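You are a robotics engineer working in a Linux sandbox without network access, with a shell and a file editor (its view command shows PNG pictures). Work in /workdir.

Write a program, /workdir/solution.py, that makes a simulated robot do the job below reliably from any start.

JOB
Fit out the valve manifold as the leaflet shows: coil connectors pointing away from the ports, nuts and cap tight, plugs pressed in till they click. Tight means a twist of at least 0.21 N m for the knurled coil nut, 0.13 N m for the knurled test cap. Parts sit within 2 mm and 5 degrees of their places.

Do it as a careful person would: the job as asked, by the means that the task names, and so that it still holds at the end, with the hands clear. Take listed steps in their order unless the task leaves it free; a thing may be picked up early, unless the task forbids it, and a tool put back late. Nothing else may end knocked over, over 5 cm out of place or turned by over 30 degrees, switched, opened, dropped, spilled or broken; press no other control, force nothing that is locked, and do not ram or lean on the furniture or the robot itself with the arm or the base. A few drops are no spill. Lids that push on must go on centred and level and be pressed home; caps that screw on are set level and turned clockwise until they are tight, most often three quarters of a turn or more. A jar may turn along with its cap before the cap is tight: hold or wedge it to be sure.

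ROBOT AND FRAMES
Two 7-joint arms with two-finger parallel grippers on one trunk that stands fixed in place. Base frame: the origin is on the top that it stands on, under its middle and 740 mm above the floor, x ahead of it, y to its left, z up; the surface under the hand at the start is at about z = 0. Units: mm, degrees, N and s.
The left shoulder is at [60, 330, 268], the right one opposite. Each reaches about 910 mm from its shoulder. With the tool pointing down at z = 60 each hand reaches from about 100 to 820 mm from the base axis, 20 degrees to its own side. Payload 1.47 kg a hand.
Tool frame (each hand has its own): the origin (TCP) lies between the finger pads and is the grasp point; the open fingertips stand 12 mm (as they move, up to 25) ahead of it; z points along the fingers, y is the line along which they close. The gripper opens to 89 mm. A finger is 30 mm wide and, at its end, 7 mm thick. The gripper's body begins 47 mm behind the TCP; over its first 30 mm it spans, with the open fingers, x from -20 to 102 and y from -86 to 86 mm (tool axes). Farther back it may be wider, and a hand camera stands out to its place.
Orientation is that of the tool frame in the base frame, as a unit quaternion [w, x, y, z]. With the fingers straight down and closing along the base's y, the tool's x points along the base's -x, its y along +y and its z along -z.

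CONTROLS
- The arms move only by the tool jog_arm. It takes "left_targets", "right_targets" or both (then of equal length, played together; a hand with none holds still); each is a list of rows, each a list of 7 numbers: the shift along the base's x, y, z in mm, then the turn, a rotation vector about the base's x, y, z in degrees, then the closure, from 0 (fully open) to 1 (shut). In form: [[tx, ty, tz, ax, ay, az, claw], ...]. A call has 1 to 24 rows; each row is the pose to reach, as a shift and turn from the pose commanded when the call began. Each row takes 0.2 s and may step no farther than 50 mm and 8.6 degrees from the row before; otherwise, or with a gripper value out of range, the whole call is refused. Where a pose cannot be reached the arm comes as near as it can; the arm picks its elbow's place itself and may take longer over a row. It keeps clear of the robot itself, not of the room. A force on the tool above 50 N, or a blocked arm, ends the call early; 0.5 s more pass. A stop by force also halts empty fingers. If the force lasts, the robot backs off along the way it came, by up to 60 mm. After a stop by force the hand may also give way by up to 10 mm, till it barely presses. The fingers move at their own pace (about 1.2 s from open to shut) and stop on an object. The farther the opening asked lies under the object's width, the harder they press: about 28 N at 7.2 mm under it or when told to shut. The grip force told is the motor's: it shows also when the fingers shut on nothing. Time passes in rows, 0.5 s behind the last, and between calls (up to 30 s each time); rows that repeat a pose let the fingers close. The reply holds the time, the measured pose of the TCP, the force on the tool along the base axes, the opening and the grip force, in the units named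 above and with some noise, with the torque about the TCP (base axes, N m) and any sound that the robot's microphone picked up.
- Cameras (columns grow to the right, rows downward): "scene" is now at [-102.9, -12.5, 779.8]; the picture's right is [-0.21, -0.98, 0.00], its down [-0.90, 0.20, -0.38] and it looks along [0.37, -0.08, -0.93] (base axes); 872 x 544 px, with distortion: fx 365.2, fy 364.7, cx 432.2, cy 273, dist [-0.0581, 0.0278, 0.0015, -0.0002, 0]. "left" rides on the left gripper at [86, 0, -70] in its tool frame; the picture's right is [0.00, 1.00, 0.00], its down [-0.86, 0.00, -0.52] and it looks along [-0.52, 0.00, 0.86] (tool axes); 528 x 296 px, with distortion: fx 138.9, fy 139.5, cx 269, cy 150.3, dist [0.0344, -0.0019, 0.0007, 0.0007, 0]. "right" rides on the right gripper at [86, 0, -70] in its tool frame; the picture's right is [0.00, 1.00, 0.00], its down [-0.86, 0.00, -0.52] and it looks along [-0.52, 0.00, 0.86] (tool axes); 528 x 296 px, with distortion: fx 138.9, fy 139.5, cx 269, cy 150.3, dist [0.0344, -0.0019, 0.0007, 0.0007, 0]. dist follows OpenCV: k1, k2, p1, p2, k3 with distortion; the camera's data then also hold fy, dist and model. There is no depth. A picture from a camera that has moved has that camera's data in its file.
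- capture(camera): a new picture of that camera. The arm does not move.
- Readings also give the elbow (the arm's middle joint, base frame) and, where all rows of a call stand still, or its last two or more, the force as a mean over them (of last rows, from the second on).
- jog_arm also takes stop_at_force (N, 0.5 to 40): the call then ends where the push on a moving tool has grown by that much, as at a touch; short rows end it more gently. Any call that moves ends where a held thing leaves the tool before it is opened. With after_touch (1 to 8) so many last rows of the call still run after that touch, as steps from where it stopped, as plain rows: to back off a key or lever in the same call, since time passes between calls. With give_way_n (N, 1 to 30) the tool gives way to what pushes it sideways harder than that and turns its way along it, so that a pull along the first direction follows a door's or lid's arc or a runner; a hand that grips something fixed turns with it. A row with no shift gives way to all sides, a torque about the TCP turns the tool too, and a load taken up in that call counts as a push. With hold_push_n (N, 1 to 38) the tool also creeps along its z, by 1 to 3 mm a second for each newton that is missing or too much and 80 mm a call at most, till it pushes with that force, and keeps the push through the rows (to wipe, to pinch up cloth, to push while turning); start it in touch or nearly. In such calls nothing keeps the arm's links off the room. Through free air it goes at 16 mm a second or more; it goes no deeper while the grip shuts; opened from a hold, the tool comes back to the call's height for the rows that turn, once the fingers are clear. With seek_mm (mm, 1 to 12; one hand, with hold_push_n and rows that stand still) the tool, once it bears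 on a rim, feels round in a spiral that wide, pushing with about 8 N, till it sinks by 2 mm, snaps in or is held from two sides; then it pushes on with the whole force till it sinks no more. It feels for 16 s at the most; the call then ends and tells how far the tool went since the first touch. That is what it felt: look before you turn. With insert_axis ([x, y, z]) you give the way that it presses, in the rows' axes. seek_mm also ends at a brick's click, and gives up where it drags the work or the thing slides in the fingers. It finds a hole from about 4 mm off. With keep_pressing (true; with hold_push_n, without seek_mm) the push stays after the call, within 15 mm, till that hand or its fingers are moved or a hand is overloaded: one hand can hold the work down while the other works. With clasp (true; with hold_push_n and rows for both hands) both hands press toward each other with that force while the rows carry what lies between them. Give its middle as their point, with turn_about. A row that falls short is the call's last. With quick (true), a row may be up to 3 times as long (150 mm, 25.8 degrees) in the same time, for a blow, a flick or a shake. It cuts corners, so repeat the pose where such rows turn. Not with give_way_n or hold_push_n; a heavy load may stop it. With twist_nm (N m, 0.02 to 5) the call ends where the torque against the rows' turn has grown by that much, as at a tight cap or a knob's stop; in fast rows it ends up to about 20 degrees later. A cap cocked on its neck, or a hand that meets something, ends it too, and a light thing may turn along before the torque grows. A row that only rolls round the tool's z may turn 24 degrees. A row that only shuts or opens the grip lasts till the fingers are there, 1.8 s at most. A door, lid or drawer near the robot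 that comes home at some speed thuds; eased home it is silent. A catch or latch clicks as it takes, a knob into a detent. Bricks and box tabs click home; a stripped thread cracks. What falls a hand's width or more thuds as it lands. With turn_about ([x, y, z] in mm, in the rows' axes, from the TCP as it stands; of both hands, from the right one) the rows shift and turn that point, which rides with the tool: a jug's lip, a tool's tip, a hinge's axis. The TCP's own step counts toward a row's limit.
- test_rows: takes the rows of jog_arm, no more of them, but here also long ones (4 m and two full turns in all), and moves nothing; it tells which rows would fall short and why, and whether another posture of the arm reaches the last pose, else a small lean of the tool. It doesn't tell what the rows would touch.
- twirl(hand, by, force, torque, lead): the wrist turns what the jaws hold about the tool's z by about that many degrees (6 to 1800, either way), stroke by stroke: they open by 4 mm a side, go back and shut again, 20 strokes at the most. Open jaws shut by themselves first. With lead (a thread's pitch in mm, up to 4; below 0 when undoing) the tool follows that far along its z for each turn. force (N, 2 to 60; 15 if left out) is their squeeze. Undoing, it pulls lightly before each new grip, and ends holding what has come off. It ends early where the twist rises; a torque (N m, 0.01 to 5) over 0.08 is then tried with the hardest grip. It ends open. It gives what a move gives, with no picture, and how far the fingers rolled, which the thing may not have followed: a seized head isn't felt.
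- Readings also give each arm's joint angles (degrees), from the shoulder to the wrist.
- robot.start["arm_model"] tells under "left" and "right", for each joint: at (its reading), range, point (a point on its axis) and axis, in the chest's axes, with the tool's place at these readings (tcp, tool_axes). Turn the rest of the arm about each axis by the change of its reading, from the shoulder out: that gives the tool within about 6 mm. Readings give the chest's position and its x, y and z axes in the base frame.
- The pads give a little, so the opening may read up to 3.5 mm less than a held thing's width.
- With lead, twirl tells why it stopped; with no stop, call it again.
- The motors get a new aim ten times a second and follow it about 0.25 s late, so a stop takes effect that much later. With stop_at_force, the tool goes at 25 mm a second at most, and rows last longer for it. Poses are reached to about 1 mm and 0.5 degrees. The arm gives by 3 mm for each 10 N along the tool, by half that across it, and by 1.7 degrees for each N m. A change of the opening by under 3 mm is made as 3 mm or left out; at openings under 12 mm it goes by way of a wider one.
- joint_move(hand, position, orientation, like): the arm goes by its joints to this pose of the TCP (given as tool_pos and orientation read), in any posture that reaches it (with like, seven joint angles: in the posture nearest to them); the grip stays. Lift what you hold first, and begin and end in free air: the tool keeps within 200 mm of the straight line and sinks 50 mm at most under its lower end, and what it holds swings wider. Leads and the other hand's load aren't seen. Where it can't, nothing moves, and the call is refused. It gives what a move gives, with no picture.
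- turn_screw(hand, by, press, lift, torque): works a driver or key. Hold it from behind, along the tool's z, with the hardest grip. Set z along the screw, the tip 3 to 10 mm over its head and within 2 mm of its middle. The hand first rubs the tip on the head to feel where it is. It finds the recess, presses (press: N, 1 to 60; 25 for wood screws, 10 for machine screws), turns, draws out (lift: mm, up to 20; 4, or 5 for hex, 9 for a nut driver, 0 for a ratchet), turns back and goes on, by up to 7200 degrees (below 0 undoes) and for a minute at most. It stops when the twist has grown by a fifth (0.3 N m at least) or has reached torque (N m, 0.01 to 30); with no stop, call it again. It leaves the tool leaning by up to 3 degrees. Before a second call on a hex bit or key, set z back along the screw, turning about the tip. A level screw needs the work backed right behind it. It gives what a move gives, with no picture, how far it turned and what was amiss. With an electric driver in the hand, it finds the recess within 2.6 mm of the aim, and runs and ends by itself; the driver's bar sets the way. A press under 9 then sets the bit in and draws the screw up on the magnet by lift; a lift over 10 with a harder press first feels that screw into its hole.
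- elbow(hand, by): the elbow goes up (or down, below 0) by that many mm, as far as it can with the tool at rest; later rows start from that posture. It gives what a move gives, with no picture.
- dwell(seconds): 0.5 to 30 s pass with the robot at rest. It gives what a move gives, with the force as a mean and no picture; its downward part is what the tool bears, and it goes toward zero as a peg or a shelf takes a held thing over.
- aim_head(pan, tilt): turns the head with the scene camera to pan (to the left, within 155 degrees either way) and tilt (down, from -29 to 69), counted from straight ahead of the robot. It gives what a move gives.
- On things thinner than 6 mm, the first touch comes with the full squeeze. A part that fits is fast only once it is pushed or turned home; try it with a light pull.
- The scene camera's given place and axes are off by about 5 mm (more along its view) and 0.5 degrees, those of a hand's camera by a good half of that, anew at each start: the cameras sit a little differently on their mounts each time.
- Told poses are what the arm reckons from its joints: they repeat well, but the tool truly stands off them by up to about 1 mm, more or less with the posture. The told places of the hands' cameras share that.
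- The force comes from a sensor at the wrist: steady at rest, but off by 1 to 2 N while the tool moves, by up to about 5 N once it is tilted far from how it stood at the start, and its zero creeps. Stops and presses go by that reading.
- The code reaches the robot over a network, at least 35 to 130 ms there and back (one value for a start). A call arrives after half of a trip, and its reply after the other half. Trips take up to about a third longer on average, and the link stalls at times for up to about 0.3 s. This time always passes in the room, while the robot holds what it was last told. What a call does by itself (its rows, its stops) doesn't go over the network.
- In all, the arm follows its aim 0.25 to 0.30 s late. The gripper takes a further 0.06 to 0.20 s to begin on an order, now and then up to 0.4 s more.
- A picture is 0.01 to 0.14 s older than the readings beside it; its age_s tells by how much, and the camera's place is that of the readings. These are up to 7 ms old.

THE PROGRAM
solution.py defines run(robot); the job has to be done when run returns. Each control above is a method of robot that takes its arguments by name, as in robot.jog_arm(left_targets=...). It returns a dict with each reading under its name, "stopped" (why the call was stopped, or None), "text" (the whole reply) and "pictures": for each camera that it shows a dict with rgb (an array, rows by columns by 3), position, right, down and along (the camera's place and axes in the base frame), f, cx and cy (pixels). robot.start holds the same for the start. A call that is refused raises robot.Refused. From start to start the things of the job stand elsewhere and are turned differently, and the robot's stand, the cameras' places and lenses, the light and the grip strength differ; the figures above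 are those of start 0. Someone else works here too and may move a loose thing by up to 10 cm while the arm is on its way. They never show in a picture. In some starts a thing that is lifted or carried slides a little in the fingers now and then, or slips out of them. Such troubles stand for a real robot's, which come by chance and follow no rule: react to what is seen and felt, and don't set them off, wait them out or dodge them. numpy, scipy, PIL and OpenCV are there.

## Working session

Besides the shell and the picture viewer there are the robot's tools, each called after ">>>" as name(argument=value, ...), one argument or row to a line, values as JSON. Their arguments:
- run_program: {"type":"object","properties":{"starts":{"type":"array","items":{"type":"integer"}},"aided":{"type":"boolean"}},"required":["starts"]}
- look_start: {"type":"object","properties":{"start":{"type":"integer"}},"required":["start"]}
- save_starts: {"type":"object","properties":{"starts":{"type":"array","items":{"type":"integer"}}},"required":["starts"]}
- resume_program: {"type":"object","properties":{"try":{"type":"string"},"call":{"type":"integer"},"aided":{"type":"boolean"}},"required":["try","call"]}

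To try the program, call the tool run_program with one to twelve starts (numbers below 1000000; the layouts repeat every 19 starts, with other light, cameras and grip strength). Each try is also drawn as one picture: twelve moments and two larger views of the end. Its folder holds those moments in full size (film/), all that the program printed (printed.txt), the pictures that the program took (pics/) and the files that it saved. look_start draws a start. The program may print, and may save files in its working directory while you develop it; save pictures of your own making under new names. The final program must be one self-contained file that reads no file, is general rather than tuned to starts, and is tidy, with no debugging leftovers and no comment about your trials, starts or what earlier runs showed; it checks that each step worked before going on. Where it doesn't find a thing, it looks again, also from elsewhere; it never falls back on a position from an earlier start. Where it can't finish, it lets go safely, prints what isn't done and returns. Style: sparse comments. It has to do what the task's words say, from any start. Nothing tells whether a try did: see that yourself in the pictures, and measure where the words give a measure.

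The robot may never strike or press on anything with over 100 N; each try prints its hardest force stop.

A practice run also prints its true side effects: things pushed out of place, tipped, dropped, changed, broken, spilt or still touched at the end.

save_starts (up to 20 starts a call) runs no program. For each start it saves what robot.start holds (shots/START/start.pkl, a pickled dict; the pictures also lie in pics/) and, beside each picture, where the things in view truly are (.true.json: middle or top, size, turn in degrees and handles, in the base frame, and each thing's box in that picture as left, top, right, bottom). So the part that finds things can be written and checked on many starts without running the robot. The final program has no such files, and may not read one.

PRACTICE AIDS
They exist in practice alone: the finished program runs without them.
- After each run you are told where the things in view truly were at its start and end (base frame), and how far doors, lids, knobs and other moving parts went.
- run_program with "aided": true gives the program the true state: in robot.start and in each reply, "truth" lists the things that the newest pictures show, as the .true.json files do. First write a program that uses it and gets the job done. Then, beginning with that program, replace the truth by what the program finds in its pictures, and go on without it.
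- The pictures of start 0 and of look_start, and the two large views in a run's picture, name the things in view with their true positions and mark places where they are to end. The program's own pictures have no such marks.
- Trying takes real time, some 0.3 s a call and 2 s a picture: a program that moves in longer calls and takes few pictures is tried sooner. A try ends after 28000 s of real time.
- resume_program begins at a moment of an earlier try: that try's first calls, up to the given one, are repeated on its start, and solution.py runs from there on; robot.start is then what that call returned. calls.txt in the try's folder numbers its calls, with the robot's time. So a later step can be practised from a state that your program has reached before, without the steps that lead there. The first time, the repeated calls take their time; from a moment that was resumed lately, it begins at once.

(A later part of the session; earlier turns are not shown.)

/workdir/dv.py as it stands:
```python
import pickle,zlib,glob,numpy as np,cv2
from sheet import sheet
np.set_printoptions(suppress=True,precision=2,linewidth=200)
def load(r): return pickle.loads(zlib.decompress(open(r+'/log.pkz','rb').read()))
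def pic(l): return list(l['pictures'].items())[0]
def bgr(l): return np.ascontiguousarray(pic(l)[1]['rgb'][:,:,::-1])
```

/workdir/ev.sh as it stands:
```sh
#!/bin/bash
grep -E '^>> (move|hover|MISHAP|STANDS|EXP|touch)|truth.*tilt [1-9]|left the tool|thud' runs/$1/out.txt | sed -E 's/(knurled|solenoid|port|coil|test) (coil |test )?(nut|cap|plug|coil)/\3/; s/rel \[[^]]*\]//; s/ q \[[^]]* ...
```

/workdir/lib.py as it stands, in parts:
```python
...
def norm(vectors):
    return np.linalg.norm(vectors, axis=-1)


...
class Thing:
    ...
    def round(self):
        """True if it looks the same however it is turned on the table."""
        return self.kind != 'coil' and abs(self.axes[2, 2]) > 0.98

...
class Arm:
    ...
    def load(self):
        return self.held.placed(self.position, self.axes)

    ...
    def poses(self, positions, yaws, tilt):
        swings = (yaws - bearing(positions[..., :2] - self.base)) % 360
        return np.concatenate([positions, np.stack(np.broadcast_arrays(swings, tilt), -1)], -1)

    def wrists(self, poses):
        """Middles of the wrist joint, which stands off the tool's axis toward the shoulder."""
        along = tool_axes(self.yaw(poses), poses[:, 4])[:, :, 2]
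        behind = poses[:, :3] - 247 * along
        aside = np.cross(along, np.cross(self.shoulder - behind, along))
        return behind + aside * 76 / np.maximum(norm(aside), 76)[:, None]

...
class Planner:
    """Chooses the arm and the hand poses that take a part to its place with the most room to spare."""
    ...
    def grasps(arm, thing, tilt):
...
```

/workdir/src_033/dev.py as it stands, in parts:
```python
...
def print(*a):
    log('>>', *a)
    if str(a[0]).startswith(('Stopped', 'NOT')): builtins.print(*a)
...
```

>>> run_program(
  starts=[59,61,62,63,64,65,66,67,68,69,70,71],
)

```text
start 59: the program ran to its end; ended at 1112 s after 475 calls; force stops 0; side effects: none; picture: runs/035_start59/film.png
truly, at the start (base frame, mm): solenoid coil middle [199.0, 344.0, 22.0], turned 76.0 degrees; solenoid coil middle [288.0, 144.0, 22.0], turned 91.0 degrees; solenoid coil middle [442.0, -48.0, 22.0], turned -79.0 degrees; knurled coil nut middle [386.0, -108.0, 8.0], turned 84.0 degrees; knurled coil nut middle [130.0, -159.0, 8.0], turned -7.0 degrees; knurled coil nut middle [355.0, -300.0, 8.0], turned 14.0 degrees; knurled test cap middle [424.0, 36.0, 10.0], turned 112.0 degrees; port plug middle [369.0, -1.0, 12.0], turned -29.0 degrees; port plug middle [104.0, -11.0, 12.0], turned -47.0 degrees; port plug middle [321.0, -445.0, 12.0], turned 157.0 degrees; port plug middle [363.0, 89.0, 12.0], turned 78.0 degrees; valve manifold middle [265.0, -50.0, 50.0], turned -90.0 degrees; leaflet middle [588.0, -49.0, 133.0], turned -89.0 degrees; box of nitrile gloves middle [620.0, 480.0, 33.0], turned -84.0 degrees
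truly, at the end (base frame, mm): solenoid coil middle [300.0, -112.0, 65.0], turned -90.0 degrees; solenoid coil middle [300.0, -50.0, 65.0], turned -90.0 degrees; solenoid coil middle [301.0, 12.0, 65.0], turned -90.0 degrees; knurled coil nut middle [291.0, 12.0, 95.0], turned 178.0 degrees; knurled coil nut middle [291.0, -112.0, 95.0], turned 40.0 degrees; knurled coil nut middle [291.0, -50.0, 95.0], turned -78.0 degrees; knurled test cap middle [233.0, -50.0, 61.0], turned -94.0 degrees; port plug middle [233.0, 24.0, 38.0], turned -12.0 degrees; port plug middle [233.0, -11.0, 38.0], turned 86.0 degrees; port plug middle [233.0, -124.0, 38.0], turned -129.0 degrees; port plug middle [233.0, -89.0, 38.0], turned 77.0 degrees; insulating tape middle [600.0, -600.0, 10.0], turned -90.0 degrees; box of nitrile gloves middle [620.0, 480.0, 33.0], turned -84.0 degrees

start 61: the program ran to its end; ended at 968 s after 418 calls; force stops 0; side effects: none; picture: runs/035_start61/film.png
truly, at the start (base frame, mm): solenoid coil middle [216.0, 433.0, 22.0], turned 140.0 degrees; solenoid coil middle [117.0, 201.0, 22.0], turned 134.0 degrees; solenoid coil middle [402.0, 183.0, 22.0], turned -26.0 degrees; knurled coil nut middle [142.0, 73.0, 8.0], turned 48.0 degrees; knurled coil nut middle [376.0, -160.0, 8.0], turned -5.0 degrees; knurled coil nut middle [266.0, -54.0, 8.0], turned -101.0 degrees; knurled test cap middle [286.0, 414.0, 10.0], turned -108.0 degrees; port plug middle [404.0, 49.0, 12.0], turned 145.0 degrees; port plug middle [74.0, 102.0, 12.0], turned 12.0 degrees; port plug middle [77.0, -36.0, 12.0], turned 117.0 degrees; port plug middle [86.0, -115.0, 12.0], turned -146.0 degrees; leaflet middle [564.0, 194.0, 133.0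], turned -85.0 degrees; valve manifold middle [265.0, 150.0, 50.0], turned -90.0 degrees; box of nitrile gloves middle [620.0, 680.0, 33.0], turned -84.0 degrees
truly, at the end (base frame, mm): solenoid coil middle [300.0, 88.0, 65.0], turned -90.0 degrees; solenoid coil middle [300.0, 150.0, 65.0], turned -90.0 degrees; solenoid coil middle [300.0, 213.0, 65.0], turned -90.0 degrees; knurled coil nut middle [291.0, 88.0, 95.0], turned -157.0 degrees; knurled coil nut middle [291.0, 212.0, 95.0], turned 90.0 degrees; knurled coil nut middle [291.0, 150.0, 95.0], turned -10.0 degrees; knurled test cap middle [233.0, 150.0, 61.0], turned -129.0 degrees; port plug middle [233.0, 224.0, 38.0], turned -176.0 degrees; port plug middle [233.0, 189.0, 38.0], turned 107.0 degrees; port plug middle [233.0, 111.0, 38.0], turned 140.0 degrees; port plug middle [233.0, 76.0, 38.0], turned -179.0 degrees; box of nitrile gloves middle [620.0, 680.0, 33.0], turned -84.0 degrees; insulating tape middle [600.0, -400.0, 10.0], turned -90.0 degrees

start 62: the program ran to its end; ended at 937 s after 384 calls; force stops 0; side effects: none; picture: runs/035_start62/film.png
truly, at the start (base frame, mm): solenoid coil middle [371.0, 242.0, 22.0], turned -8.0 degrees; solenoid coil middle [124.0, 148.0, 22.0], turned 142.0 degrees; solenoid coil middle [393.0, 338.0, 22.0], turned -149.0 degrees; knurled coil nut middle [427.0, -14.0, 8.0], turned -68.0 degrees; knurled coil nut middle [261.0, -247.0, 8.0], turned 62.0 degrees; knurled coil nut middle [140.0, -67.0, 8.0], turned 130.0 degrees; knurled test cap middle [262.0, 212.0, 10.0], turned 135.0 degrees; port plug middle [231.0, -184.0, 12.0], turned 123.0 degrees; port plug middle [113.0, -15.0, 12.0], turned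 118.0 degrees; port plug middle [384.0, -126.0, 12.0], turned 28.0 degrees; port plug middle [158.0, -263.0, 12.0], turned 128.0 degrees; leaflet middle [593.0, -30.0, 133.0], turned -92.0 degrees; valve manifold middle [265.0, 50.0, 50.0], turned -90.0 degrees
truly, at the end (base frame, mm): solenoid coil middle [301.0, 112.0, 65.0], turned -90.0 degrees; solenoid coil middle [301.0, 50.0, 65.0], turned -90.0 degrees; solenoid coil middle [301.0, -12.0, 65.0], turned -90.0 degrees; knurled coil nut middle [291.0, 50.0, 95.0], turned 159.0 degrees; knurled coil nut middle [291.0, 112.0, 95.0], turned -153.0 degrees; knurled coil nut middle [291.0, -12.0, 95.0], turned -25.0 degrees; knurled test cap middle [233.0, 50.0, 61.0], turned 137.0 degrees; port plug middle [233.0, 124.0, 38.0], turned 152.0 degrees; port plug middle [233.0, 89.0, 38.0], turned -87.0 degrees; port plug middle [233.0, 11.0, 38.0], turned 59.0 degrees; port plug middle [233.0, -24.0, 38.0], turned 141.0 degrees; box of nitrile gloves middle [620.0, 580.0, 33.0], turned -84.0 degrees; insulating tape middle [600.0, -500.0, 10.0], turned -90.0 degrees

start 63: the program ran to its end; ended at 2169 s after 993 calls; force stops 0; side effects: none; picture: runs/035_start63/film.png
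truly, at the start (base frame, mm): solenoid coil middle [136.0, 654.0, 22.0], turned 126.0 degrees; solenoid coil middle [251.0, 617.0, 22.0], turned -38.0 degrees; solenoid coil middle [9.0, 488.0, 22.0], turned 103.0 degrees; knurled coil nut middle [5.0, 125.0, 8.0], turned 125.0 degrees; knurled coil nut middle [95.0, 232.0, 8.0], turned -162.0 degrees; knurled coil nut middle [190.0, 9.0, 8.0], turned 93.0 degrees; knurled test cap middle [337.0, 446.0, 10.0], turned -6.0 degrees; port plug middle [344.0, 84.0, 12.0], turned 19.0 degrees; port plug middle [81.0, -50.0, 12.0], turned 40.0 degrees; port plug middle [262.0, -38.0, 12.0], turned 58.0 degrees; port plug middle [340.0, 388.0, 12.0], turned -48.0 degrees; leaflet middle [544.0, 323.0, 133.0], turned -87.0 degrees; valve manifold middle [215.0, 300.0, 50.0], turned -90.0 degrees
truly, at the end (base frame, mm): solenoid coil middle [251.0, 238.0, 65.0], turned -90.0 degrees; solenoid coil middle [251.0, 300.0, 65.0], turned -90.0 degrees; solenoid coil middle [251.0, 362.0, 65.0], turned -90.0 degrees; knurled coil nut middle [241.0, 300.0, 95.0], turned -84.0 degrees; knurled coil nut middle [241.0, 238.0, 95.0], turned -44.0 degrees; knurled coil nut middle [242.0, 362.0, 95.0], turned -122.0 degrees; knurled test cap middle [183.0, 300.0, 61.0], turned -34.0 degrees; port plug middle [184.0, 374.0, 38.0], turned 78.0 degrees; port plug middle [219.0, 60.0, 12.0], turned 18.0 degrees; port plug middle [262.0, -38.0, 12.0], turned 58.0 degrees; port plug middle [340.0, 388.0, 12.0], turned -48.0 degrees; box of nitrile gloves middle [570.0, 830.0, 33.0], turned -84.0 degrees; leaflet middle [544.0, 323.0, 133.0], turned -87.0 degrees; valve manifold middle [215.0, 300.0, 50.0], turned -90.0 degrees
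Stopped: the plug did not click home. Not done: blue plug, yellow plug, yellow plug

start 64: the program ran to its end; ended at 843 s after 378 calls; force stops 0; side effects: none; picture: runs/035_start64/film.png
truly, at the start (base frame, mm): solenoid coil middle [90.0, -94.0, 22.0], turned -92.0 degrees; solenoid coil middle [441.0, 79.0, 22.0], turned 1.0 degrees; solenoid coil middle [365.0, 125.0, 22.0], turned -48.0 degrees; knurled coil nut middle [324.0, -538.0, 8.0], turned 150.0 degrees; knurled coil nut middle [387.0, -161.0, 8.0], turned -95.0 degrees; knurled coil nut middle [426.0, -260.0, 8.0], turned -115.0 degrees; knurled test cap middle [331.0, 209.0, 10.0], turned 129.0 degrees; port plug middle [160.0, -142.0, 12.0], turned -65.0 degrees; port plug middle [386.0, -353.0, 12.0], turned -116.0 degrees; port plug middle [295.0, -309.0, 12.0], turned 62.0 degrees; port plug middle [59.0, -159.0, 12.0], turned -166.0 degrees; leaflet middle [577.0, -182.0, 133.0], turned -93.0 degrees; valve manifold middle [265.0, -150.0, 50.0], turned -90.0 degrees
truly, at the end (base frame, mm): solenoid coil middle [300.0, -212.0, 65.0], turned -91.0 degrees; solenoid coil middle [301.0, -150.0, 65.0], turned -90.0 degrees; solenoid coil middle [300.0, -88.0, 65.0], turned -91.0 degrees; knurled coil nut middle [291.0, -88.0, 95.0], turned -53.0 degrees; knurled coil nut middle [291.0, -150.0, 95.0], turned 30.0 degrees; knurled coil nut middle [291.0, -212.0, 95.0], turned -113.0 degrees; knurled test cap middle [233.0, -150.0, 61.0], turned 120.0 degrees; port plug middle [233.0, -76.0, 38.0], turned -72.0 degrees; port plug middle [233.0, -111.0, 38.0], turned -61.0 degrees; port plug middle [233.0, -189.0, 38.0], turned 97.0 degrees; port plug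 middle [233.0, -224.0, 38.0], turned 39.0 degrees; insulating tape middle [600.0, -700.0, 10.0], turned -90.0 degrees

start 65: the program ran to its end; ended at 881 s after 375 calls; force stops 0; side effects: none; picture: runs/035_start65/film.png
truly, at the start (base frame, mm): solenoid coil middle [225.0, -311.0, 22.0], turned 49.0 degrees; solenoid coil middle [249.0, 299.0, 22.0], turned 134.0 degrees; solenoid coil middle [376.0, 76.0, 22.0], turned 15.0 degrees; knurled coil nut middle [309.0, -474.0, 8.0], turned 26.0 degrees; knurled coil nut middle [323.0, -269.0, 8.0], turned 129.0 degrees; knurled coil nut middle [429.0, -149.0, 8.0], turned -142.0 degrees; knurled test cap middle [434.0, -13.0, 10.0], turned -68.0 degrees; port plug middle [372.0, -74.0, 12.0], turned -15.0 degrees; port plug middle [476.0, -418.0, 12.0], turned 30.0 degrees; port plug middle [403.0, -214.0, 12.0], turned -137.0 degrees; port plug middle [423.0, -80.0, 12.0], turned -157.0 degrees; leaflet middle [583.0, -133.0, 133.0], turned -91.0 degrees; valve manifold middle [265.0, -100.0, 50.0], turned -90.0 degrees; insulating tape middle [600.0, -650.0, 10.0], turned -90.0 degrees
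truly, at the end (base frame, mm): solenoid coil middle [300.0, -162.0, 65.0], turned -90.0 degrees; solenoid coil middle [300.0, -100.0, 65.0], turned -90.0 degrees; solenoid coil middle [300.0, -38.0, 65.0], turned -90.0 degrees; knurled coil nut middle [291.0, -162.0, 95.0], turned -135.0 degrees; knurled coil nut middle [291.0, -38.0, 95.0], turned -119.0 degrees; knurled coil nut middle [291.0, -100.0, 95.0], turned -60.0 degrees; knurled test cap middle [233.0, -100.0, 61.0], turned -175.0 degrees; port plug middle [233.0, -26.0, 38.0], turned 6.0 degrees; port plug middle [233.0, -61.0, 38.0], turned 101.0 degrees; port plug middle [233.0, -139.0, 38.0], turned -94.0 degrees; port plug middle [233.0, -174.0, 38.0], turned 141.0 degrees; insulating tape middle [600.0, -650.0, 10.0], turned -90.0 degrees; box of nitrile gloves middle [620.0, 430.0, 33.0], turned -84.0 degrees

start 66: the program ran to its end; ended at 941 s after 395 calls; force stops 0; side effects: none; picture: runs/035_start66/film.png
truly, at the start (base frame, mm): solenoid coil middle [319.0, 322.0, 22.0], turned 24.0 degrees; solenoid coil middle [117.0, 70.0, 22.0], turned 96.0 degrees; solenoid coil middle [424.0, 304.0, 22.0], turned -49.0 degrees; knurled coil nut middle [274.0, -173.0, 8.0], turned 149.0 degrees; knurled coil nut middle [442.0, 60.0, 8.0], turned -136.0 degrees; knurled coil nut middle [89.0, -143.0, 8.0], turned -98.0 degrees; knurled test cap middle [164.0, 193.0, 10.0], turned -84.0 degrees; port plug middle [305.0, -228.0, 12.0], turned 154.0 degrees; port plug middle [108.0, -14.0, 12.0], turned -132.0 degrees; port plug middle [355.0, -312.0, 12.0], turned 27.0 degrees; port plug middle [141.0, -205.0, 12.0], turned 132.0 degrees; leaflet middle [599.0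, 158.0, 133.0], turned -89.0 degrees; valve manifold middle [265.0, 50.0, 50.0], turned -90.0 degrees
truly, at the end (base frame, mm): solenoid coil middle [300.0, 112.0, 65.0], turned -90.0 degrees; solenoid coil middle [300.0, 50.0, 65.0], turned -90.0 degrees; solenoid coil middle [300.0, -12.0, 65.0], turned -90.0 degrees; knurled coil nut middle [291.0, 112.0, 95.0], turned -111.0 degrees; knurled coil nut middle [291.0, 50.0, 95.0], turned 89.0 degrees; knurled coil nut middle [291.0, -12.0, 95.0], turned -55.0 degrees; knurled test cap middle [233.0, 50.0, 61.0], turned -27.0 degrees; port plug middle [233.0, 124.0, 38.0], turned 170.0 degrees; port plug middle [233.0, 89.0, 38.0], turned -132.0 degrees; port plug middle [233.0, 11.0, 38.0], turned 86.0 degrees; port plug middle [233.0, -24.0, 38.0], turned -154.0 degrees; box of nitrile gloves middle [620.0, 580.0, 33.0], turned -84.0 degrees; insulating tape middle [600.0, -500.0, 10.0], turned -90.0 degrees

start 67: the program ran to its end; ended at 985 s after 419 calls; force stops 0; side effects: none; picture: runs/035_start67/film.png
truly, at the start (base frame, mm): solenoid coil middle [429.0, 340.0, 22.0], turned -24.0 degrees; solenoid coil middle [26.0, 99.0, 22.0], turned 142.0 degrees; solenoid coil middle [405.0, 197.0, 22.0], turned -60.0 degrees; knurled coil nut middle [52.0, -192.0, 8.0], turned 22.0 degrees; knurled coil nut middle [385.0, -364.0, 8.0], turned -4.0 degrees; knurled coil nut middle [225.0, -369.0, 8.0], turned 165.0 degrees; knurled test cap middle [192.0, 274.0, 10.0], turned 167.0 degrees; port plug middle [401.0, -73.0, 12.0], turned -21.0 degrees; port plug middle [264.0, -216.0, 12.0], turned -116.0 degrees; port plug middle [316.0, -419.0, 12.0], turned -54.0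 degrees; port plug middle [350.0, -277.0, 12.0], turned -126.0 degrees; leaflet middle [587.0, -58.0, 133.0], turned -94.0 degrees; valve manifold middle [265.0, -50.0, 50.0], turned -90.0 degrees
truly, at the end (base frame, mm): solenoid coil middle [301.0, -112.0, 65.0], turned -90.0 degrees; solenoid coil middle [300.0, -50.0, 65.0], turned -90.0 degrees; solenoid coil middle [301.0, 12.0, 65.0], turned -91.0 degrees; knurled coil nut middle [291.0, -112.0, 95.0], turned 5.0 degrees; knurled coil nut middle [291.0, 12.0, 95.0], turned 127.0 degrees; knurled coil nut middle [291.0, -50.0, 95.0], turned -50.0 degrees; knurled test cap middle [233.0, -50.0, 61.0], turned -157.0 degrees; port plug middle [233.0, 24.0, 38.0], turned -18.0 degrees; port plug middle [233.0, -11.0, 38.0], turned -109.0 degrees; port plug middle [233.0, -124.0, 38.0], turned 15.0 degrees; port plug middle [233.0, -89.0, 38.0], turned -115.0 degrees; insulating tape middle [600.0, -600.0, 10.0], turned -90.0 degrees; box of nitrile gloves middle [620.0, 480.0, 33.0], turned -84.0 degrees

start 68: the program ran to its end; ended at 953 s after 403 calls; force stops 0; side effects: none; picture: runs/035_start68/film.png
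truly, at the start (base frame, mm): solenoid coil middle [102.0, 150.0, 22.0], turned -56.0 degrees; solenoid coil middle [300.0, 254.0, 22.0], turned -29.0 degrees; solenoid coil middle [213.0, 453.0, 22.0], turned 131.0 degrees; knurled coil nut middle [285.0, -162.0, 8.0], turned 120.0 degrees; knurled coil nut middle [88.0, -232.0, 8.0], turned 152.0 degrees; knurled coil nut middle [388.0, -256.0, 8.0], turned -105.0 degrees; knurled test cap middle [397.0, 217.0, 10.0], turned -24.0 degrees; port plug middle [91.0, -75.0, 12.0], turned -165.0 degrees; port plug middle [232.0, -220.0, 12.0], turned -113.0 degrees; port plug middle [429.0, -181.0, 12.0], turned 173.0 degrees; port plug middle [42.0, -135.0, 12.0], turned 125.0 degrees; valve manifold middle [265.0, 50.0, 50.0], turned -90.0 degrees; leaflet middle [589.0, 106.0, 133.0], turned -88.0 degrees
truly, at the end (base frame, mm): solenoid coil middle [300.0, 112.0, 65.0], turned -90.0 degrees; solenoid coil middle [300.0, 50.0, 65.0], turned -90.0 degrees; solenoid coil middle [300.0, -12.0, 65.0], turned -90.0 degrees; knurled coil nut middle [291.0, 50.0, 95.0], turned -150.0 degrees; knurled coil nut middle [291.0, -12.0, 95.0], turned -155.0 degrees; knurled coil nut middle [291.0, 112.0, 95.0], turned -19.0 degrees; knurled test cap middle [233.0, 50.0, 61.0], turned -26.0 degrees; port plug middle [233.0, 124.0, 38.0], turned -26.0 degrees; port plug middle [233.0, 89.0, 38.0], turned -53.0 degrees; port plug middle [233.0, 11.0, 38.0], turned 165.0 degrees; port plug middle [233.0, -24.0, 38.0], turned 90.0 degrees; box of nitrile gloves middle [620.0, 580.0, 33.0], turned -84.0 degrees; insulating tape middle [600.0, -500.0, 10.0], turned -90.0 degrees

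start 69: the program ran to its end; ended at 843 s after 356 calls; force stops 0; side effects: none; picture: runs/035_start69/film.png
truly, at the start (base frame, mm): solenoid coil middle [385.0, 163.0, 22.0], turned -61.0 degrees; solenoid coil middle [382.0, 310.0, 22.0], turned -153.0 degrees; solenoid coil middle [291.0, -126.0, 22.0], turned -55.0 degrees; knurled coil nut middle [154.0, 141.0, 8.0], turned 138.0 degrees; knurled coil nut middle [438.0, -88.0, 8.0], turned 177.0 degrees; knurled coil nut middle [346.0, -288.0, 8.0], turned 7.0 degrees; knurled test cap middle [362.0, 386.0, 10.0], turned 22.0 degrees; port plug middle [115.0, 16.0, 12.0], turned 174.0 degrees; port plug middle [440.0, -139.0, 12.0], turned 36.0 degrees; port plug middle [43.0, -175.0, 12.0], turned -151.0 degrees; port plug middle [434.0, 42.0, 12.0], turned 118.0 degrees; leaflet middle [584.0, 50.0, 133.0], turned -90.0 degrees; valve manifold middle [265.0, 50.0, 50.0], turned -90.0 degrees
truly, at the end (base frame, mm): solenoid coil middle [300.0, -12.0, 65.0], turned -90.0 degrees; solenoid coil middle [300.0, 51.0, 65.0], turned -90.0 degrees; solenoid coil middle [300.0, 112.0, 65.0], turned -90.0 degrees; knurled coil nut middle [291.0, 50.0, 95.0], turned -137.0 degrees; knurled coil nut middle [291.0, -12.0, 95.0], turned 11.0 degrees; knurled coil nut middle [291.0, 112.0, 95.0], turned 86.0 degrees; knurled test cap middle [233.0, 50.0, 61.0], turned 15.0 degrees; port plug middle [233.0, 124.0, 38.0], turned 35.0 degrees; port plug middle [233.0, 89.0, 38.0], turned -145.0 degrees; port plug middle [233.0, -24.0, 38.0], turned -105.0 degrees; port plug middle [233.0, 11.0, 38.0], turned -108.0 degrees; box of nitrile gloves middle [620.0, 580.0, 33.0],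 turned -84.0 degrees; insulating tape middle [600.0, -500.0, 10.0], turned -90.0 degrees

start 70: the program ran to its end; ended at 907 s after 385 calls; force stops 0; side effects: none; picture: runs/035_start70/film.png
truly, at the start (base frame, mm): solenoid coil middle [407.0, 353.0, 22.0], turned -130.0 degrees; solenoid coil middle [77.0, 527.0, 22.0], turned -158.0 degrees; solenoid coil middle [120.0, 140.0, 22.0], turned -175.0 degrees; knurled coil nut middle [279.0, 59.0, 8.0], turned -136.0 degrees; knurled coil nut middle [382.0, -26.0, 8.0], turned -100.0 degrees; knurled coil nut middle [161.0, -24.0, 8.0], turned 23.0 degrees; knurled test cap middle [413.0, 290.0, 10.0], turned -122.0 degrees; port plug middle [416.0, 37.0, 12.0], turned -101.0 degrees; port plug middle [228.0, 4.0, 12.0], turned 78.0 degrees; port plug middle [37.0, 98.0, 12.0], turned 96.0 degrees; port plug middle [409.0, 115.0, 12.0], turned -117.0 degrees; leaflet middle [581.0, 226.0, 133.0], turned -92.0 degrees; valve manifold middle [265.0, 250.0, 50.0], turned -90.0 degrees; box of nitrile gloves middle [620.0, 780.0, 33.0], turned -84.0 degrees
truly, at the end (base frame, mm): solenoid coil middle [301.0, 312.0, 65.0], turned -90.0 degrees; solenoid coil middle [300.0, 250.0, 65.0], turned -90.0 degrees; solenoid coil middle [300.0, 188.0, 65.0], turned -90.0 degrees; knurled coil nut middle [291.0, 312.0, 95.0], turned -23.0 degrees; knurled coil nut middle [291.0, 250.0, 95.0], turned 14.0 degrees; knurled coil nut middle [291.0, 188.0, 95.0], turned 139.0 degrees; knurled test cap middle [233.0, 250.0, 61.0], turned -134.0 degrees; port plug middle [233.0, 324.0, 38.0], turned -27.0 degrees; port plug middle [233.0, 289.0, 38.0], turned 71.0 degrees; port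 plug middle [233.0, 176.0, 38.0], turned 95.0 degrees; port plug middle [233.0, 211.0, 38.0], turned -64.0 degrees; box of nitrile gloves middle [620.0, 780.0, 33.0], turned -84.0 degrees

start 71: the program ran to its end; ended at 964 s after 415 calls; force stops 0; side effects: none; picture: runs/035_start71/film.png
truly, at the start (base frame, mm): solenoid coil middle [397.0, 162.0, 22.0], turned -22.0 degrees; solenoid coil middle [217.0, 223.0, 22.0], turned 115.0 degrees; solenoid coil middle [102.0, -13.0, 22.0], turned 175.0 degrees; knurled coil nut middle [129.0, -267.0, 8.0], turned 177.0 degrees; knurled coil nut middle [380.0, -14.0, 8.0], turned 10.0 degrees; knurled coil nut middle [83.0, -154.0, 8.0], turned 29.0 degrees; knurled test cap middle [331.0, 218.0, 10.0], turned 100.0 degrees; port plug middle [241.0, -200.0, 12.0], turned -8.0 degrees; port plug middle [365.0, -82.0, 12.0], turned 94.0 degrees; port plug middle [172.0, -158.0, 12.0], turned 29.0 degrees; port plug middle [218.0, -108.0, 12.0], turned 49.0 degrees; leaflet middle [588.0, 91.0, 133.0], turned -87.0 degrees; valve manifold middle [265.0, 50.0, 50.0], turned -90.0 degrees
truly, at the end (base frame, mm): solenoid coil middle [300.0, 112.0, 65.0], turned -90.0 degrees; solenoid coil middle [300.0, 51.0, 65.0], turned -90.0 degrees; solenoid coil middle [301.0, -12.0, 65.0], turned -90.0 degrees; knurled coil nut middle [291.0, -12.0, 95.0], turned -114.0 degrees; knurled coil nut middle [291.0, 112.0, 95.0], turned 178.0 degrees; knurled coil nut middle [291.0, 50.0, 95.0], turned 76.0 degrees; knurled test cap middle [233.0, 50.0, 61.0], turned 135.0 degrees; port plug middle [233.0, 124.0, 38.0], turned 24.0 degrees; port plug middle [233.0, 89.0, 38.0], turned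 108.0 degrees; port plug middle [233.0, -24.0, 38.0], turned 33.0 degrees; port plug middle [233.0, 11.0, 38.0], turned 57.0 degrees; box of nitrile gloves middle [620.0, 580.0, 33.0], turned -84.0 degrees; insulating tape middle [600.0, -500.0, 10.0], turned -90.0 degrees
```

```bash
cd /workdir; ./ev.sh 035_start63 150 | sed -n '1,200p' | grep -n '' | sed -n '22,70p'; for s in 59 61 62 64 65 66 67 68 69 70 71; do echo $s $(grep -c MISHAP runs/035_start$s/out.txt) $(grep -c 'left the tool' runs/035_start$s/out.txt) $(grep MISHAP runs/035_start$s/out.txt | cut -c11-45 | sort | uniq -c | tr '\n' ';'); done
```

```text
22:touch [0.4 -0.5 9.9]
23:move cap yellow left 3.48 [340.3 448.2 30.5 207.7 -12 ] [188.1 300.5 81.8 207.3 -12 ] 54.59794275424372 True 
24:hover cap yellow 0.77 [338.8 445.6 9.5] up=[0 0 1.] yaw 0 [0.7 0.1 0 ]
25:touch [-0.5 0.6 5.3]
26:move plug red left 2.64 [348.3 81.4 40.1 180 -12 ] [188 375 66.1 180 -12 ] 0 True 
27:hover plug red 0.83 [345.7 83.6 11.5] up=[0 0 1.] yaw 0 [-0.1 -0.1 0 ]
28:touch [0.1 0.8 0.1]
29:move plug blue left 5.24 [85.7 -52.8 40.1 221.7 -12 ] [188.4 339 66.1 180 -12 ] 0 True 
30:hover plug blue 0.73 [83 -50.4 11.5] up=[0 0 1.] yaw 0 [-0.2 -0.1 0 ]
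31:touch [1.1 0.2 12.4]
32:MISHAP the plug did not click home
33:move plug blue left 3.97 [223.6 58.2 40.1 180 -12 ] [188.4 339.1 66.1 180 -12 ] 0 True 
34:hover plug blue 0.81 [221.3 61.3 11.5] up=[0 0 1.] yaw 0 [-0.6 0.1 0 ]
35:touch [0 0.6 11.7]
36:MISHAP the plug did not click home
37:move plug blue left 3.95 [223.4 57.2 40.1 180 -12 ] [188.8 339 66.1 180 -12 ] 0 True 
38:hover plug blue 0.80 [221.2 60.2 11.5] up=[0 0 1.] yaw 0 [-0.4 0.1 0 ]
39:touch [0.3 -0.3 12.4]
40:MISHAP the plug did not click home
41:move plug blue left 3.97 [223.3 57.8 40.1 180 -12 ] [188.5 339.1 66.1 180 -12 ] 0 True 
42:hover plug blue 0.80 [221.2 60.7 11.5] up=[0 0 1.] yaw 0 [-0.3 -0 0 ]
43:touch [-0 0.1 11.8]
44:MISHAP the plug did not click home
45:move plug blue left 3.96 [222.8 57.6 40.1 180 -12 ] [188.6 339 66.1 180 -12 ] 0 True 
46:hover plug blue 0.81 [221 60.8 11.5] up=[0 0 1.] yaw 0 [-0 0.3 0 ]
47:touch [0.2 -0 12.8]
48:MISHAP the plug did not click home
49:move plug blue left 3.96 [223.4 58 40.1 180 -12 ] [188.6 339 66.1 180 -12 ] 0 True 
50:hover plug blue 0.81 [221.5 60.8 11.5] up=[0 0 1.] yaw 0 [-0.1 -0.1 0 ]
51:touch [-0 -0 13.]
52:MISHAP the plug did not click home
53:move plug blue left 3.98 [222.7 57.7 40.1 180 -12 ] [188.3 339 66.1 180 -12 ] 0 True 
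54:hover plug blue 0.81 [220.8 60.6 11.5] up=[0 0 1.] yaw 0 [-0.1 -0 0 ]
55:touch [0.9 -0.3 11.9]
56:MISHAP the plug did not click home
57:move plug blue left 3.97 [223.3 57.2 40.1 180 -12 ] [188.5 339.1 66.1 180 -12 ] 0 True 
58:hover plug blue 0.81 [221.3 60.3 11.5] up=[0 0 1.] yaw 0 [-0.2 0.2 0 ]
59:touch [0.8 -0.3 11.6]
60:MISHAP the plug did not click home
61:move plug blue left 3.98 [222.6 56.6 40.1 180 -12 ] [188.3 339 66.1 180 -12 ] 0 True 
62:hover plug blue 0.82 [220.2 59.3 11.5] up=[0 0 1.] yaw 0 [-0.7 -0.2 0 ]
63:touch [-0 0.1 12.8]
64:MISHAP the plug did not click home
65:move plug blue left 3.97 [223.1 57.9 40.1 180 -12 ] [188.4 339 66.1 180 -12 ] 0 True 
66:hover plug blue 0.82 [220.9 61.1 11.5] up=[0 0 1.] yaw 0 [-0.5 0.2 0 ]
67:touch [0.3 -0.7 11.5]
68:MISHAP the plug did not click home
69:move plug blue left 3.97 [223.4 57.1 40.1 180 -12 ] [188.5 339 66.1 180 -12 ] 0 True 
70:hover plug blue 0.81 [221.1 60.4 11.5] up=[0 0 1.] yaw 0 [-0.5 0.3 0 ]
59 6 2 2 the part is not where it was seen; 2 the part lies otherwise than it see; 2 the part slipped out of the fingers;
61 1 0 1 the part is not where it was seen;
62 1 0 1 the hand did not get down to the pa;
64 1 0 1 the fingers did not close on the pa;
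65 2 1 1 the part is not where it was seen; 1 the part slipped out of the fingers;
66 0 0
67 2 0 1 the fingers did not close on the pa; 1 the hand did not get over the part;
68 1 0 1 no coil was found that a hand can t;
69 0 0
70 0 0
71 2 1 1 the fingers did not close on the pa; 1 the part slipped out of the fingers;
```

```bash
cd /workdir && grep -n -A26 'move plug red' runs/035_start63/out.txt | sed -E 's/stopped in row ([0-9]+) \((left|right) hand\): the (force|torque).*/STOP\1 \3/; s/ jog//; s/, / /g' | cut -c1-190 | grep -v loose | tail -18; echo; grep -m1 -n -A40 'move plug blue' runs/035_start63/out.txt | sed -E 's/stopped in row ([0-9]+) \((left|right) hand\): the (force|torque).*/STOP\1 \3/; s/ jog//; s/, / /g' | cut -c1-190 | grep -v loose
```

```text
425->> track 0.95 [217.  299.8   0. ] 0.1
426-#365 l t872 [188.1 374.6 88.8] yaw -160.3 tilt -11.9 F [-0.2 0.5 0.5] Mz 0.02 w 14.8 q [26 -82 -58 176 -49 92 42]    
427-#366 l t874 [188.3 375.7 66.3] yaw -160.9 tilt -12.3 F [0.0 2.5 -2.1] Mz 0.01 w 14.8 q [26 -78 -64 178 -56 88 42] {'stop_at_force': 6} snap STOP3 force
428->> touch [0.1 0.8 0.1]
429->> in [0.1 0.8 0.1] snap
430-#367 l t876 [187.9 375.4 66.8] yaw -160.9 tilt -12.3 F [-0.13 0.8 -0.21] Mz 0.03 w 17.9 q [26 -78 -64 178 -56 88 42]    
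431-#368 l t877 [188.0 375.0 175.1] yaw -160.9 tilt -12.3 F [-0.74 0.06 0.9] Mz 0.03 w 17.9 q [34 -83 -40 165 -32 103 44]    
432-#369 test l every row is in reach
433-#370 test l every row is in reach
434-#371 l t882 [188.0 375.0 175.1] yaw -160.9 tilt -12.3 F [-0.45 0.22 0.2] Mz 0.03 w 30.0 q [34 -83 -41 165 -32 103 44]    
435-#372 l t886 [85.1 -52.0 175.1] yaw 135.3 tilt -12.0 F [-0.4 0.4 -0.3] Mz 0.01 w 30.0 q [151 -14 -66 131 -6 64 45]    
436-#373 capture left pic 47
438->> move plug blue left 5.24 [ 85.7 -52.8  40.1 221.7 -12. ] [188.4 339.   66.1 180.  -12. ] 0.0 True 
439-#374 l t891 [86.2 -52.8 84.8] yaw 135.4 tilt -12.2 F [-0.4 0.5 0.0] Mz 0.01 w 30.0 q [148 10 -66 136 22 52 22]    
440-#375 capture left pic 48
441->> hover plug blue 0.73 [ 83.  -50.4  11.5] up=[0. 0. 1.] yaw 0 [-0.2 -0.1  0. ]
442-#376 l t894 [85.5 -53.3 40.6] yaw 135.4 tilt -12.2 F [-0.2 0.6 -0.2] Mz 0.02 w 30.0 q [140 19 -56 136 33 48 13] {'stop_at_force': 6}   
443-#377 l t895 [85.5 -53.4 40.6] yaw 135.9 tilt -12.3 F [-0.25 0.48 0.08] Mz 0.02 w 14.8 q [140 19 -56 136 33 48 14]    

438:>> move plug blue left 5.24 [ 85.7 -52.8  40.1 221.7 -12. ] [188.4 339.   66.1 180.  -12. ] 0.0 True 
439-#374 l t891 [86.2 -52.8 84.8] yaw 135.4 tilt -12.2 F [-0.4 0.5 0.0] Mz 0.01 w 30.0 q [148 10 -66 136 22 52 22]    
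440-#375 capture left pic 48
441->> hover plug blue 0.73 [ 83.  -50.4  11.5] up=[0. 0. 1.] yaw 0 [-0.2 -0.1  0. ]
442-#376 l t894 [85.5 -53.3 40.6] yaw 135.4 tilt -12.2 F [-0.2 0.6 -0.2] Mz 0.02 w 30.0 q [140 19 -56 136 33 48 13] {'stop_at_force': 6}   
443-#377 l t895 [85.5 -53.4 40.6] yaw 135.9 tilt -12.3 F [-0.25 0.48 0.08] Mz 0.02 w 14.8 q [140 19 -56 136 33 48 14]    
444-#378 l t898 [320.8 34.0 174.4] yaw 163.7 tilt -11.8 F [-0.2 0.3 0.1] Mz 0.02 w 14.8 q [145 13 -103 127 19 68 16]    
445-#379 l t901 [187.6 339.1 149.6] yaw -176.4 tilt -11.6 F [-0.2 0.4 0.4] Mz 0.03 w 14.8 q [142 75 -148 172 25 92 -30]    
446-#380 capture left pic 49
447->> track 0.94 [217.  299.9   0. ] 0.0
448-#381 l t903 [188.6 338.7 89.3] yaw -175.9 tilt -12.1 F [-0.3 0.3 0.3] Mz 0.03 w 14.8 q [146 69 -139 179 35 80 -28]    
449-#382 l t904 [189.7 339.3 79.0] yaw -175.9 tilt -12.1 F [-0.3 0.3 0.3] Mz 0.03 w 14.8 q [146 67 -137 180 37 77 -28] {'stop_at_force': 6}   
450->> touch [ 1.1  0.2 12.4]
451-#383 l t916 [189.3 339.5 73.1] yaw -175.9 tilt -12.1 F [-0.53 0.43 0.35] Mz 0.03 w 14.8 q [149 64 -139 181 36 74 -26] {'hold_push_n': 9 'seek_mm': 4 'insert_axis': [0 0 -1]}   
452-#384 l t918 [189.4 339.5 73.1] yaw -175.9 tilt -12.1 F [-0.44 0.41 0.32] Mz 0.02 w 14.8 q [149 64 -139 181 36 74 -26]    
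453-#385 l t919 [189.4 339.5 73.1] yaw -175.9 tilt -12.1 F [-0.4 0.4 0.34] Mz 0.03 w 14.8 q [149 64 -139 181 36 74 -26]    
454-#386 l t921 [189.4 339.5 73.1] yaw -175.9 tilt -12.1 F [-0.39 0.43 0.35] Mz 0.03 w 14.8 q [149 64 -139 181 36 74 -26]    
455-#387 l t922 [189.4 339.5 73.1] yaw -175.9 tilt -12.1 F [-0.37 0.42 0.35] Mz 0.03 w 14.8 q [149 64 -139 181 36 74 -26]    
456-#388 l t924 [189.4 339.5 73.1] yaw -175.9 tilt -12.1 F [-0.37 0.43 0.36] Mz 0.02 w 14.8 q [149 64 -139 181 36 74 -26]    
457-#389 l t925 [189.4 339.5 73.1] yaw -175.9 tilt -12.1 F [-0.36 0.42 0.35] Mz 0.03 w 14.8 q [149 64 -139 181 36 74 -26]    
458-#390 l t926 [189.4 339.5 73.1] yaw -175.9 tilt -12.1 F [-0.38 0.43 0.33] Mz 0.03 w 14.8 q [149 64 -139 181 36 74 -26]    
459-#391 l t928 [189.4 339.5 73.1] yaw -175.9 tilt -12.1 F [-0.37 0.41 0.35] Mz 0.03 w 14.8 q [149 64 -139 181 36 74 -26]    
460-#392 l t929 [189.4 339.5 73.1] yaw -175.9 tilt -12.1 F [-0.4 0.42 0.33] Mz 0.03 w 14.8 q [149 64 -139 181 36 74 -26]    
461-#393 l t930 [189.4 339.5 73.1] yaw -175.9 tilt -12.1 F [-0.41 0.43 0.33] Mz 0.03 w 14.8 q [149 64 -139 181 36 74 -26]    
462-#394 l t932 [189.4 339.5 73.1] yaw -175.9 tilt -12.1 F [-0.41 0.4 0.31] Mz 0.03 w 14.8 q [149 64 -139 181 36 74 -26]    
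463-#395 l t933 [189.4 339.5 73.1] yaw -175.9 tilt -12.1 F [-0.39 0.41 0.29] Mz 0.03 w 14.8 q [149 64 -139 181 36 74 -26]    
464->> MISHAP the plug did not click home
465-#396 l t935 [188.9 339.1 87.3] yaw -175.9 tilt -12.1 F [-0.48 0.12 0.45] Mz 0.01 w 14.8 q [148 67 -141 180 33 78 -26] {'stop_at_force': 25}   
466-#397 l t936 [188.9 339.4 175.9] yaw -175.9 tilt -12.1 F [-1.17 0.53 0.93] Mz 0.04 w 14.8 q [138 75 -149 167 23 96 -32]    
467-#398 test l every row is in reach
468-#399 l t941 [222.5 57.2 59.8] yaw 120.4 tilt -12.1 F [-0.5 0.1 -0.3] Mz 0.0 w 14.8 q [152 41 -91 145 47 62 -37]    
469-#400 l t943 [222.4 56.9 40.4] yaw 120.5 tilt -11.9 F [-0.6 0.6 0.5] Mz 0.01 w 14.8 q [148 41 -86 146 49 58 -37] {'stop_at_force': 4}  STOP2 force
470-#401 l t944 [222.4 56.9 40.4] yaw 120.5 tilt -12.0 F [-0.42 0.54 -0.39] Mz 0.01 w 30.0 q [148 41 -86 146 49 58 -37]    
471-#402 l t946 [222.4 56.7 175.0] yaw 120.5 tilt -11.9 F [-0.93 1.03 0.5] Mz 0.01 w 30.0 q [164 45 -114 138 36 80 -34]    
472-#403 capture left pic 50
474-#404 l t950 [222.3 56.6 175.0] yaw 120.5 tilt -11.9 F [-0.43 0.74 -0.1] Mz 0.01 w 30.0 q [164 45 -114 138 36 80 -34]    
475-#405 l t951 [223.8 58.0 174.9] yaw 120.9 tilt -12.2 F [-0.5 0.5 -0.2] Mz 0.01 w 30.0 q [163 45 -114 138 36 80 -34]    
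476-#406 capture left pic 51
478->> move plug blue left 3.97 [223.6  58.2  40.1 180.  -12. ] [188.4 339.1  66.1 180.  -12. ] 0.0 True 
```

```bash
cd /workdir && grep -m1 -n -A28 'move plug blue' runs/034_start44/out.txt | sed -E 's/stopped in row ([0-9]+) \((left|right) hand\): the (force|torque).*/STOP\1 \3/; s/ jog//; s/, / /g' | cut -c1-190 | grep -v loose
```

```text
432:>> move plug blue left 5.31 [ 83.  -52.6  40.1 193.9 -12. ] [187.3 340.9  66.1 180.  -12. ] 0.0 True 
433-#369 l t869 [83.5 -52.6 85.5] yaw 107.3 tilt -12.0 F [0.1 -0.1 0.3] Mz 0.0 w 30.8 q [138 9 -53 134 12 53 3]    
434-#370 capture left pic 47
435->> hover plug blue 0.79 [ 82.3 -49.3  11.5] up=[0. 0. 1.] yaw 0 [ 0.3 -0.   0. ]
436-#371 l t872 [83.0 -52.2 39.8] yaw 107.3 tilt -12.0 F [0.1 -0.2 0.2] Mz 0.0 w 30.8 q [136 18 -50 135 23 47 -5] {'stop_at_force': 6}   
437-#372 l t874 [83.1 -52.3 39.9] yaw 107.3 tilt -11.8 F [0.11 0.03 0.27] Mz -0.01 w 14.8 q [136 18 -50 136 23 47 -4]    
438-#373 l t877 [320.2 66.1 175.0] yaw 144.1 tilt -11.9 F [0.0 0.0 0.1] Mz 0.0 w 14.8 q [118 -18 -69 131 -15 69 22]    
439-#374 l t880 [186.4 340.3 150.5] yaw -175.2 tilt -11.9 F [0.2 0.0 0.3] Mz 0.0 w 14.8 q [40 -82 -40 171 -32 99 39]    
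440-#375 capture left pic 48
441->> track 0.89 [215.5 301.1   0. ] -0.1
442-#376 l t881 [187.2 340.2 88.2] yaw -175.2 tilt -11.9 F [0.3 0.2 0.3] Mz 0.0 w 14.8 q [35 -78 -52 178 -45 89 37]    
443-#377 l t883 [186.5 340.8 74.0] yaw -175.2 tilt -12.1 F [-0.2 -0.9 1.2] Mz 0.0 w 14.8 q [33 -76 -56 180 -48 86 36] {'stop_at_force': 6}  STOP2 force
444->> touch [-0.4  0.3  8.1]
445-#378 l t887 [185.8 339.3 65.6] yaw -175.0 tilt -12.3 F [-2.04 -1.38 6.08] Mz 0.0 w 14.8 q [33 -74 -57 180 -50 83 37] {'hold_push_n': 9 'seek_mm': 4 'insert_axis': [0 0 -1]} snap stopped 
446->> in [-1.1 -1.2 -0.3] snap
447-#379 l t888 [185.8 339.3 65.5] yaw -175.0 tilt -12.3 F [0.0 0.05 0.21] Mz 0.0 w 17.6 q [33 -74 -57 180 -50 83 37]    
448-#380 l t890 [185.7 338.8 174.8] yaw -175.0 tilt -12.3 F [-0.35 0.09 0.56] Mz -0.01 w 17.6 q [42 -81 -36 167 -28 101 40]    
449-#381 test l every row is in reach
450-#382 test l every row is in reach
451-#383 l t895 [185.8 338.8 174.8] yaw -175.0 tilt -12.3 F [0.17 0.17 -0.06] Mz -0.01 w 30.8 q [42 -81 -36 167 -28 101 40]    
452-#384 l t898 [320.5 161.3 175.0] yaw 134.4 tilt -12.3 F [0.3 0.5 0.1] Mz 0.01 w 30.8 q [99 -35 -58 140 -30 76 16]    
453-#385 l t901 [262.4 -41.0 175.2] yaw 91.1 tilt -12.0 F [0.2 0.0 0.3] Mz 0.0 w 30.8 q [165 -19 -95 120 -24 72 -7]    
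454-#386 capture left pic 49
456->> move plug yellow left 3.4 [263.  -40.4  40.1 152.2 -12. ] [185.3 259.3  66.1 152.6 -12. ] 0.0 True 
457-#387 l t906 [263.4 -40.9 85.0] yaw 90.5 tilt -12.0 F [0.2 0.0 0.2] Mz 0.0 w 30.8 q [176 -34 -107 124 -41 65 4]    
458-#388 capture left pic 50
459->> hover plug yellow 0.79 [262.6 -37.1  11.5] up=[0. 0. 1.] yaw 0 [-0.4 -0.1  0. ]
460-#389 l t908 [262.7 -40.1 39.8] yaw 91.0 tilt -12.0 F [0.1 -0.1 0.3] Mz 0.0 w 30.8 q [175 -50 -106 124 -56 69 14] {'stop_at_force': 6}   
```

```bash
cd /workdir && cat > t65.py <<'EOF'
from tv import *
import re
st=pickle.load(open('shots/6/start.pkl','rb')); print(st['arm_model']['left']['range'])
class R: start=st
A={'l':Arm(R,'left'),'r':Arm(R,'right')}; D=[]
for f in glob.glob('runs/03[345]*/out.txt')+glob.glob('runs/02[2457]*/out.txt'):
    for l in open(f):
        m=re.match(r'#\d+ jog ([lr]) t\d+ \[([^]]*)\] yaw (\S+) tilt (\S+) .* q \[([^]]*)\]',l)
        if m:
            q=eval(m[5])
            if q[3]>165:
                a=A[m[1]]; p=a.poses(np.array(eval(m[2])),float(m[3]),float(m[4])); D.append((q[3],norm(a.wrists(p[None])-a.shoulder)[0],q[0],*p,f[5:16]))
for q4 in range(166,183):
    S=[d[1] for d in D if d[0]==q4]
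    if S: print(q4,len(S),np.percentile(S,[0,10,50,90,100]).round())
from collections import Counter
print(Counter((d[-1],*np.round(np.array(d[3:5])/10).astype(int).tolist(),round(d[7])) for d in D if d[0]>=178).most_common(40))
a=A['l']
for t in (-12,-20,-25,-30):
  for y in (374,339,300,261):
    P=Planner.grasps(a,Thing('plug',np.array([183.,y,26])),t); print(t,y,norm(a.wrists(P)-a.shoulder)[::2].round())
EOF
python t65.py
```

```text
[[-175.0, 175.0], [-116.0, 118.0], [-175.0, 175.0], [-3.0, 181.0], [-175.0, 175.0], [-95.0, 178.0], [-175.0, 175.0]]
166 350 [129. 194. 207. 212. 214.]
167 261 [138. 184. 204. 207. 209.]
168 285 [136. 177. 196. 202. 204.]
169 210 [134. 182. 193. 197. 199.]
170 332 [113. 160. 184. 192. 194.]
171 282 [139. 174. 184. 185. 188.]
172 212 [118. 161. 176. 183. 184.]
173 176 [ 96. 143. 167. 175. 179.]
174 179 [113. 141. 165. 169. 174.]
175 216 [132. 149. 160. 165. 167.]
176 204 [119. 130. 157. 160. 162.]
177 140 [121. 127. 151. 154. 157.]
178 367 [106. 127. 144. 150. 152.]
179 318 [106. 126. 141. 145. 148.]
180 240 [101. 124. 129. 139. 143.]
181 388 [101. 123. 124. 131. 136.]
182 3 [123. 123. 125. 125. 125.]
[(('035_start63', 19, 34, -12), 306), (('034_start44', 19, 30, -12), 67), (('035_start63', 19, 30, -12), 66), (('024_start25', 19, 30, -12), 66), (('027_start44', 19, 30, -12), 51), (('025_start32', 23, 25, 0), 38), (('027_start44', 24, 30, 1), 29), (('034_start44', 24, 30, 0), 25), (('033_start44', 24, 36, 0), 24), (('035_start63', 24, 36, -1), 23), (('022_start13', 23, 25, 0), 23), (('024_start25', 24, 30, -1), 23), (('027_start44', 24, 36, 0), 23), (('027_start44', 18, 30, -12), 23), (('024_start25', 24, 36, 0), 22), (('034_start44', 24, 36, 0), 20), (('035_start70', 23, 25, -1), 18), (('035_start63', 24, 30, 0), 18), (('033_start44', 24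, 30, 0), 16), (('035_start63', 19, 34, -13), 14), (('033_start44', 24, 30, 1), 7), (('035_start63', 24, 30, -1), 6), (('034_start57', 7, 21, -25), 5), (('034_start56', 23, 22, 0), 5), (('034_start44', 19, 34, -12), 4), (('035_start64', 23, -22, 0), 4), (('024_start23', 23, 22, 0), 4), (('024_start25', 19, 34, -12), 4), (('024_start25', 19, 26, -12), 4), (('033_start46', 20, -24, -30), 3), (('033_start53', 23, 22, 0), 3), (('034_start57', 20, -27, -25), 3), (('033_start50', 15, 14, 0), 3), (('034_start56', 27, 32, 0), 3), (('033_start54', 17, 50, 0), 3), (('033_start54', 23, 22, 0), 3), (('033_start44', 25, 30, -1), 3), (('033_start44', 1, 12, 0), 3), (('033_start52', 23, 23, 0), 3), (('035_start71', 14, -26, -25), 3)]
-12 374 [ 37.  60.  85. 106. 119. 124. 119. 106.  85.  60.  37.]
-12 339 [ 35.  56.  80. 100. 113. 118. 113. 100.  80.  56.  35.]
-12 300 [ 36.  58.  82. 103. 116. 121. 116. 103.  82.  58.  36.]
-12 261 [ 43.  68.  93. 115. 129. 134. 129. 115.  93.  68.  43.]
-20 374 [ 28.  65. 103. 134. 153. 160. 153. 134. 103.  65.  28.]
-20 339 [ 28.  61.  98. 128. 147. 153. 147. 128.  98.  61.  28.]
-20 300 [ 28.  63. 100. 130. 150. 156. 150. 130. 100.  63.  28.]
-20 261 [ 30.  71. 111. 143. 163. 170. 163. 143. 111.  71.  30.]
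-25 374 [ 27.  72. 117. 152. 174. 182. 174. 152. 117.  72.  27.]
-25 339 [ 29.  69. 112. 146. 168. 175. 168. 146. 112.  69.  29.]
-25 300 [ 28.  70. 114. 149. 171. 178. 171. 149. 114.  70.  28.]
-25 261 [ 27.  77. 124. 161. 184. 192. 184. 161. 124.  77.  27.]
-30 374 [ 30.  81. 131. 170. 195. 203. 195. 170. 131.  81.  30.]
-30 339 [ 32.  79. 127. 164. 188. 196. 188. 164. 127.  79.  32.]
-30 300 [ 31.  80. 129. 167. 191. 200. 191. 167. 129.  80.  31.]
-30 261 [ 29.  86. 138. 179. 205. 214. 205. 179. 138.  86.  29.]
```

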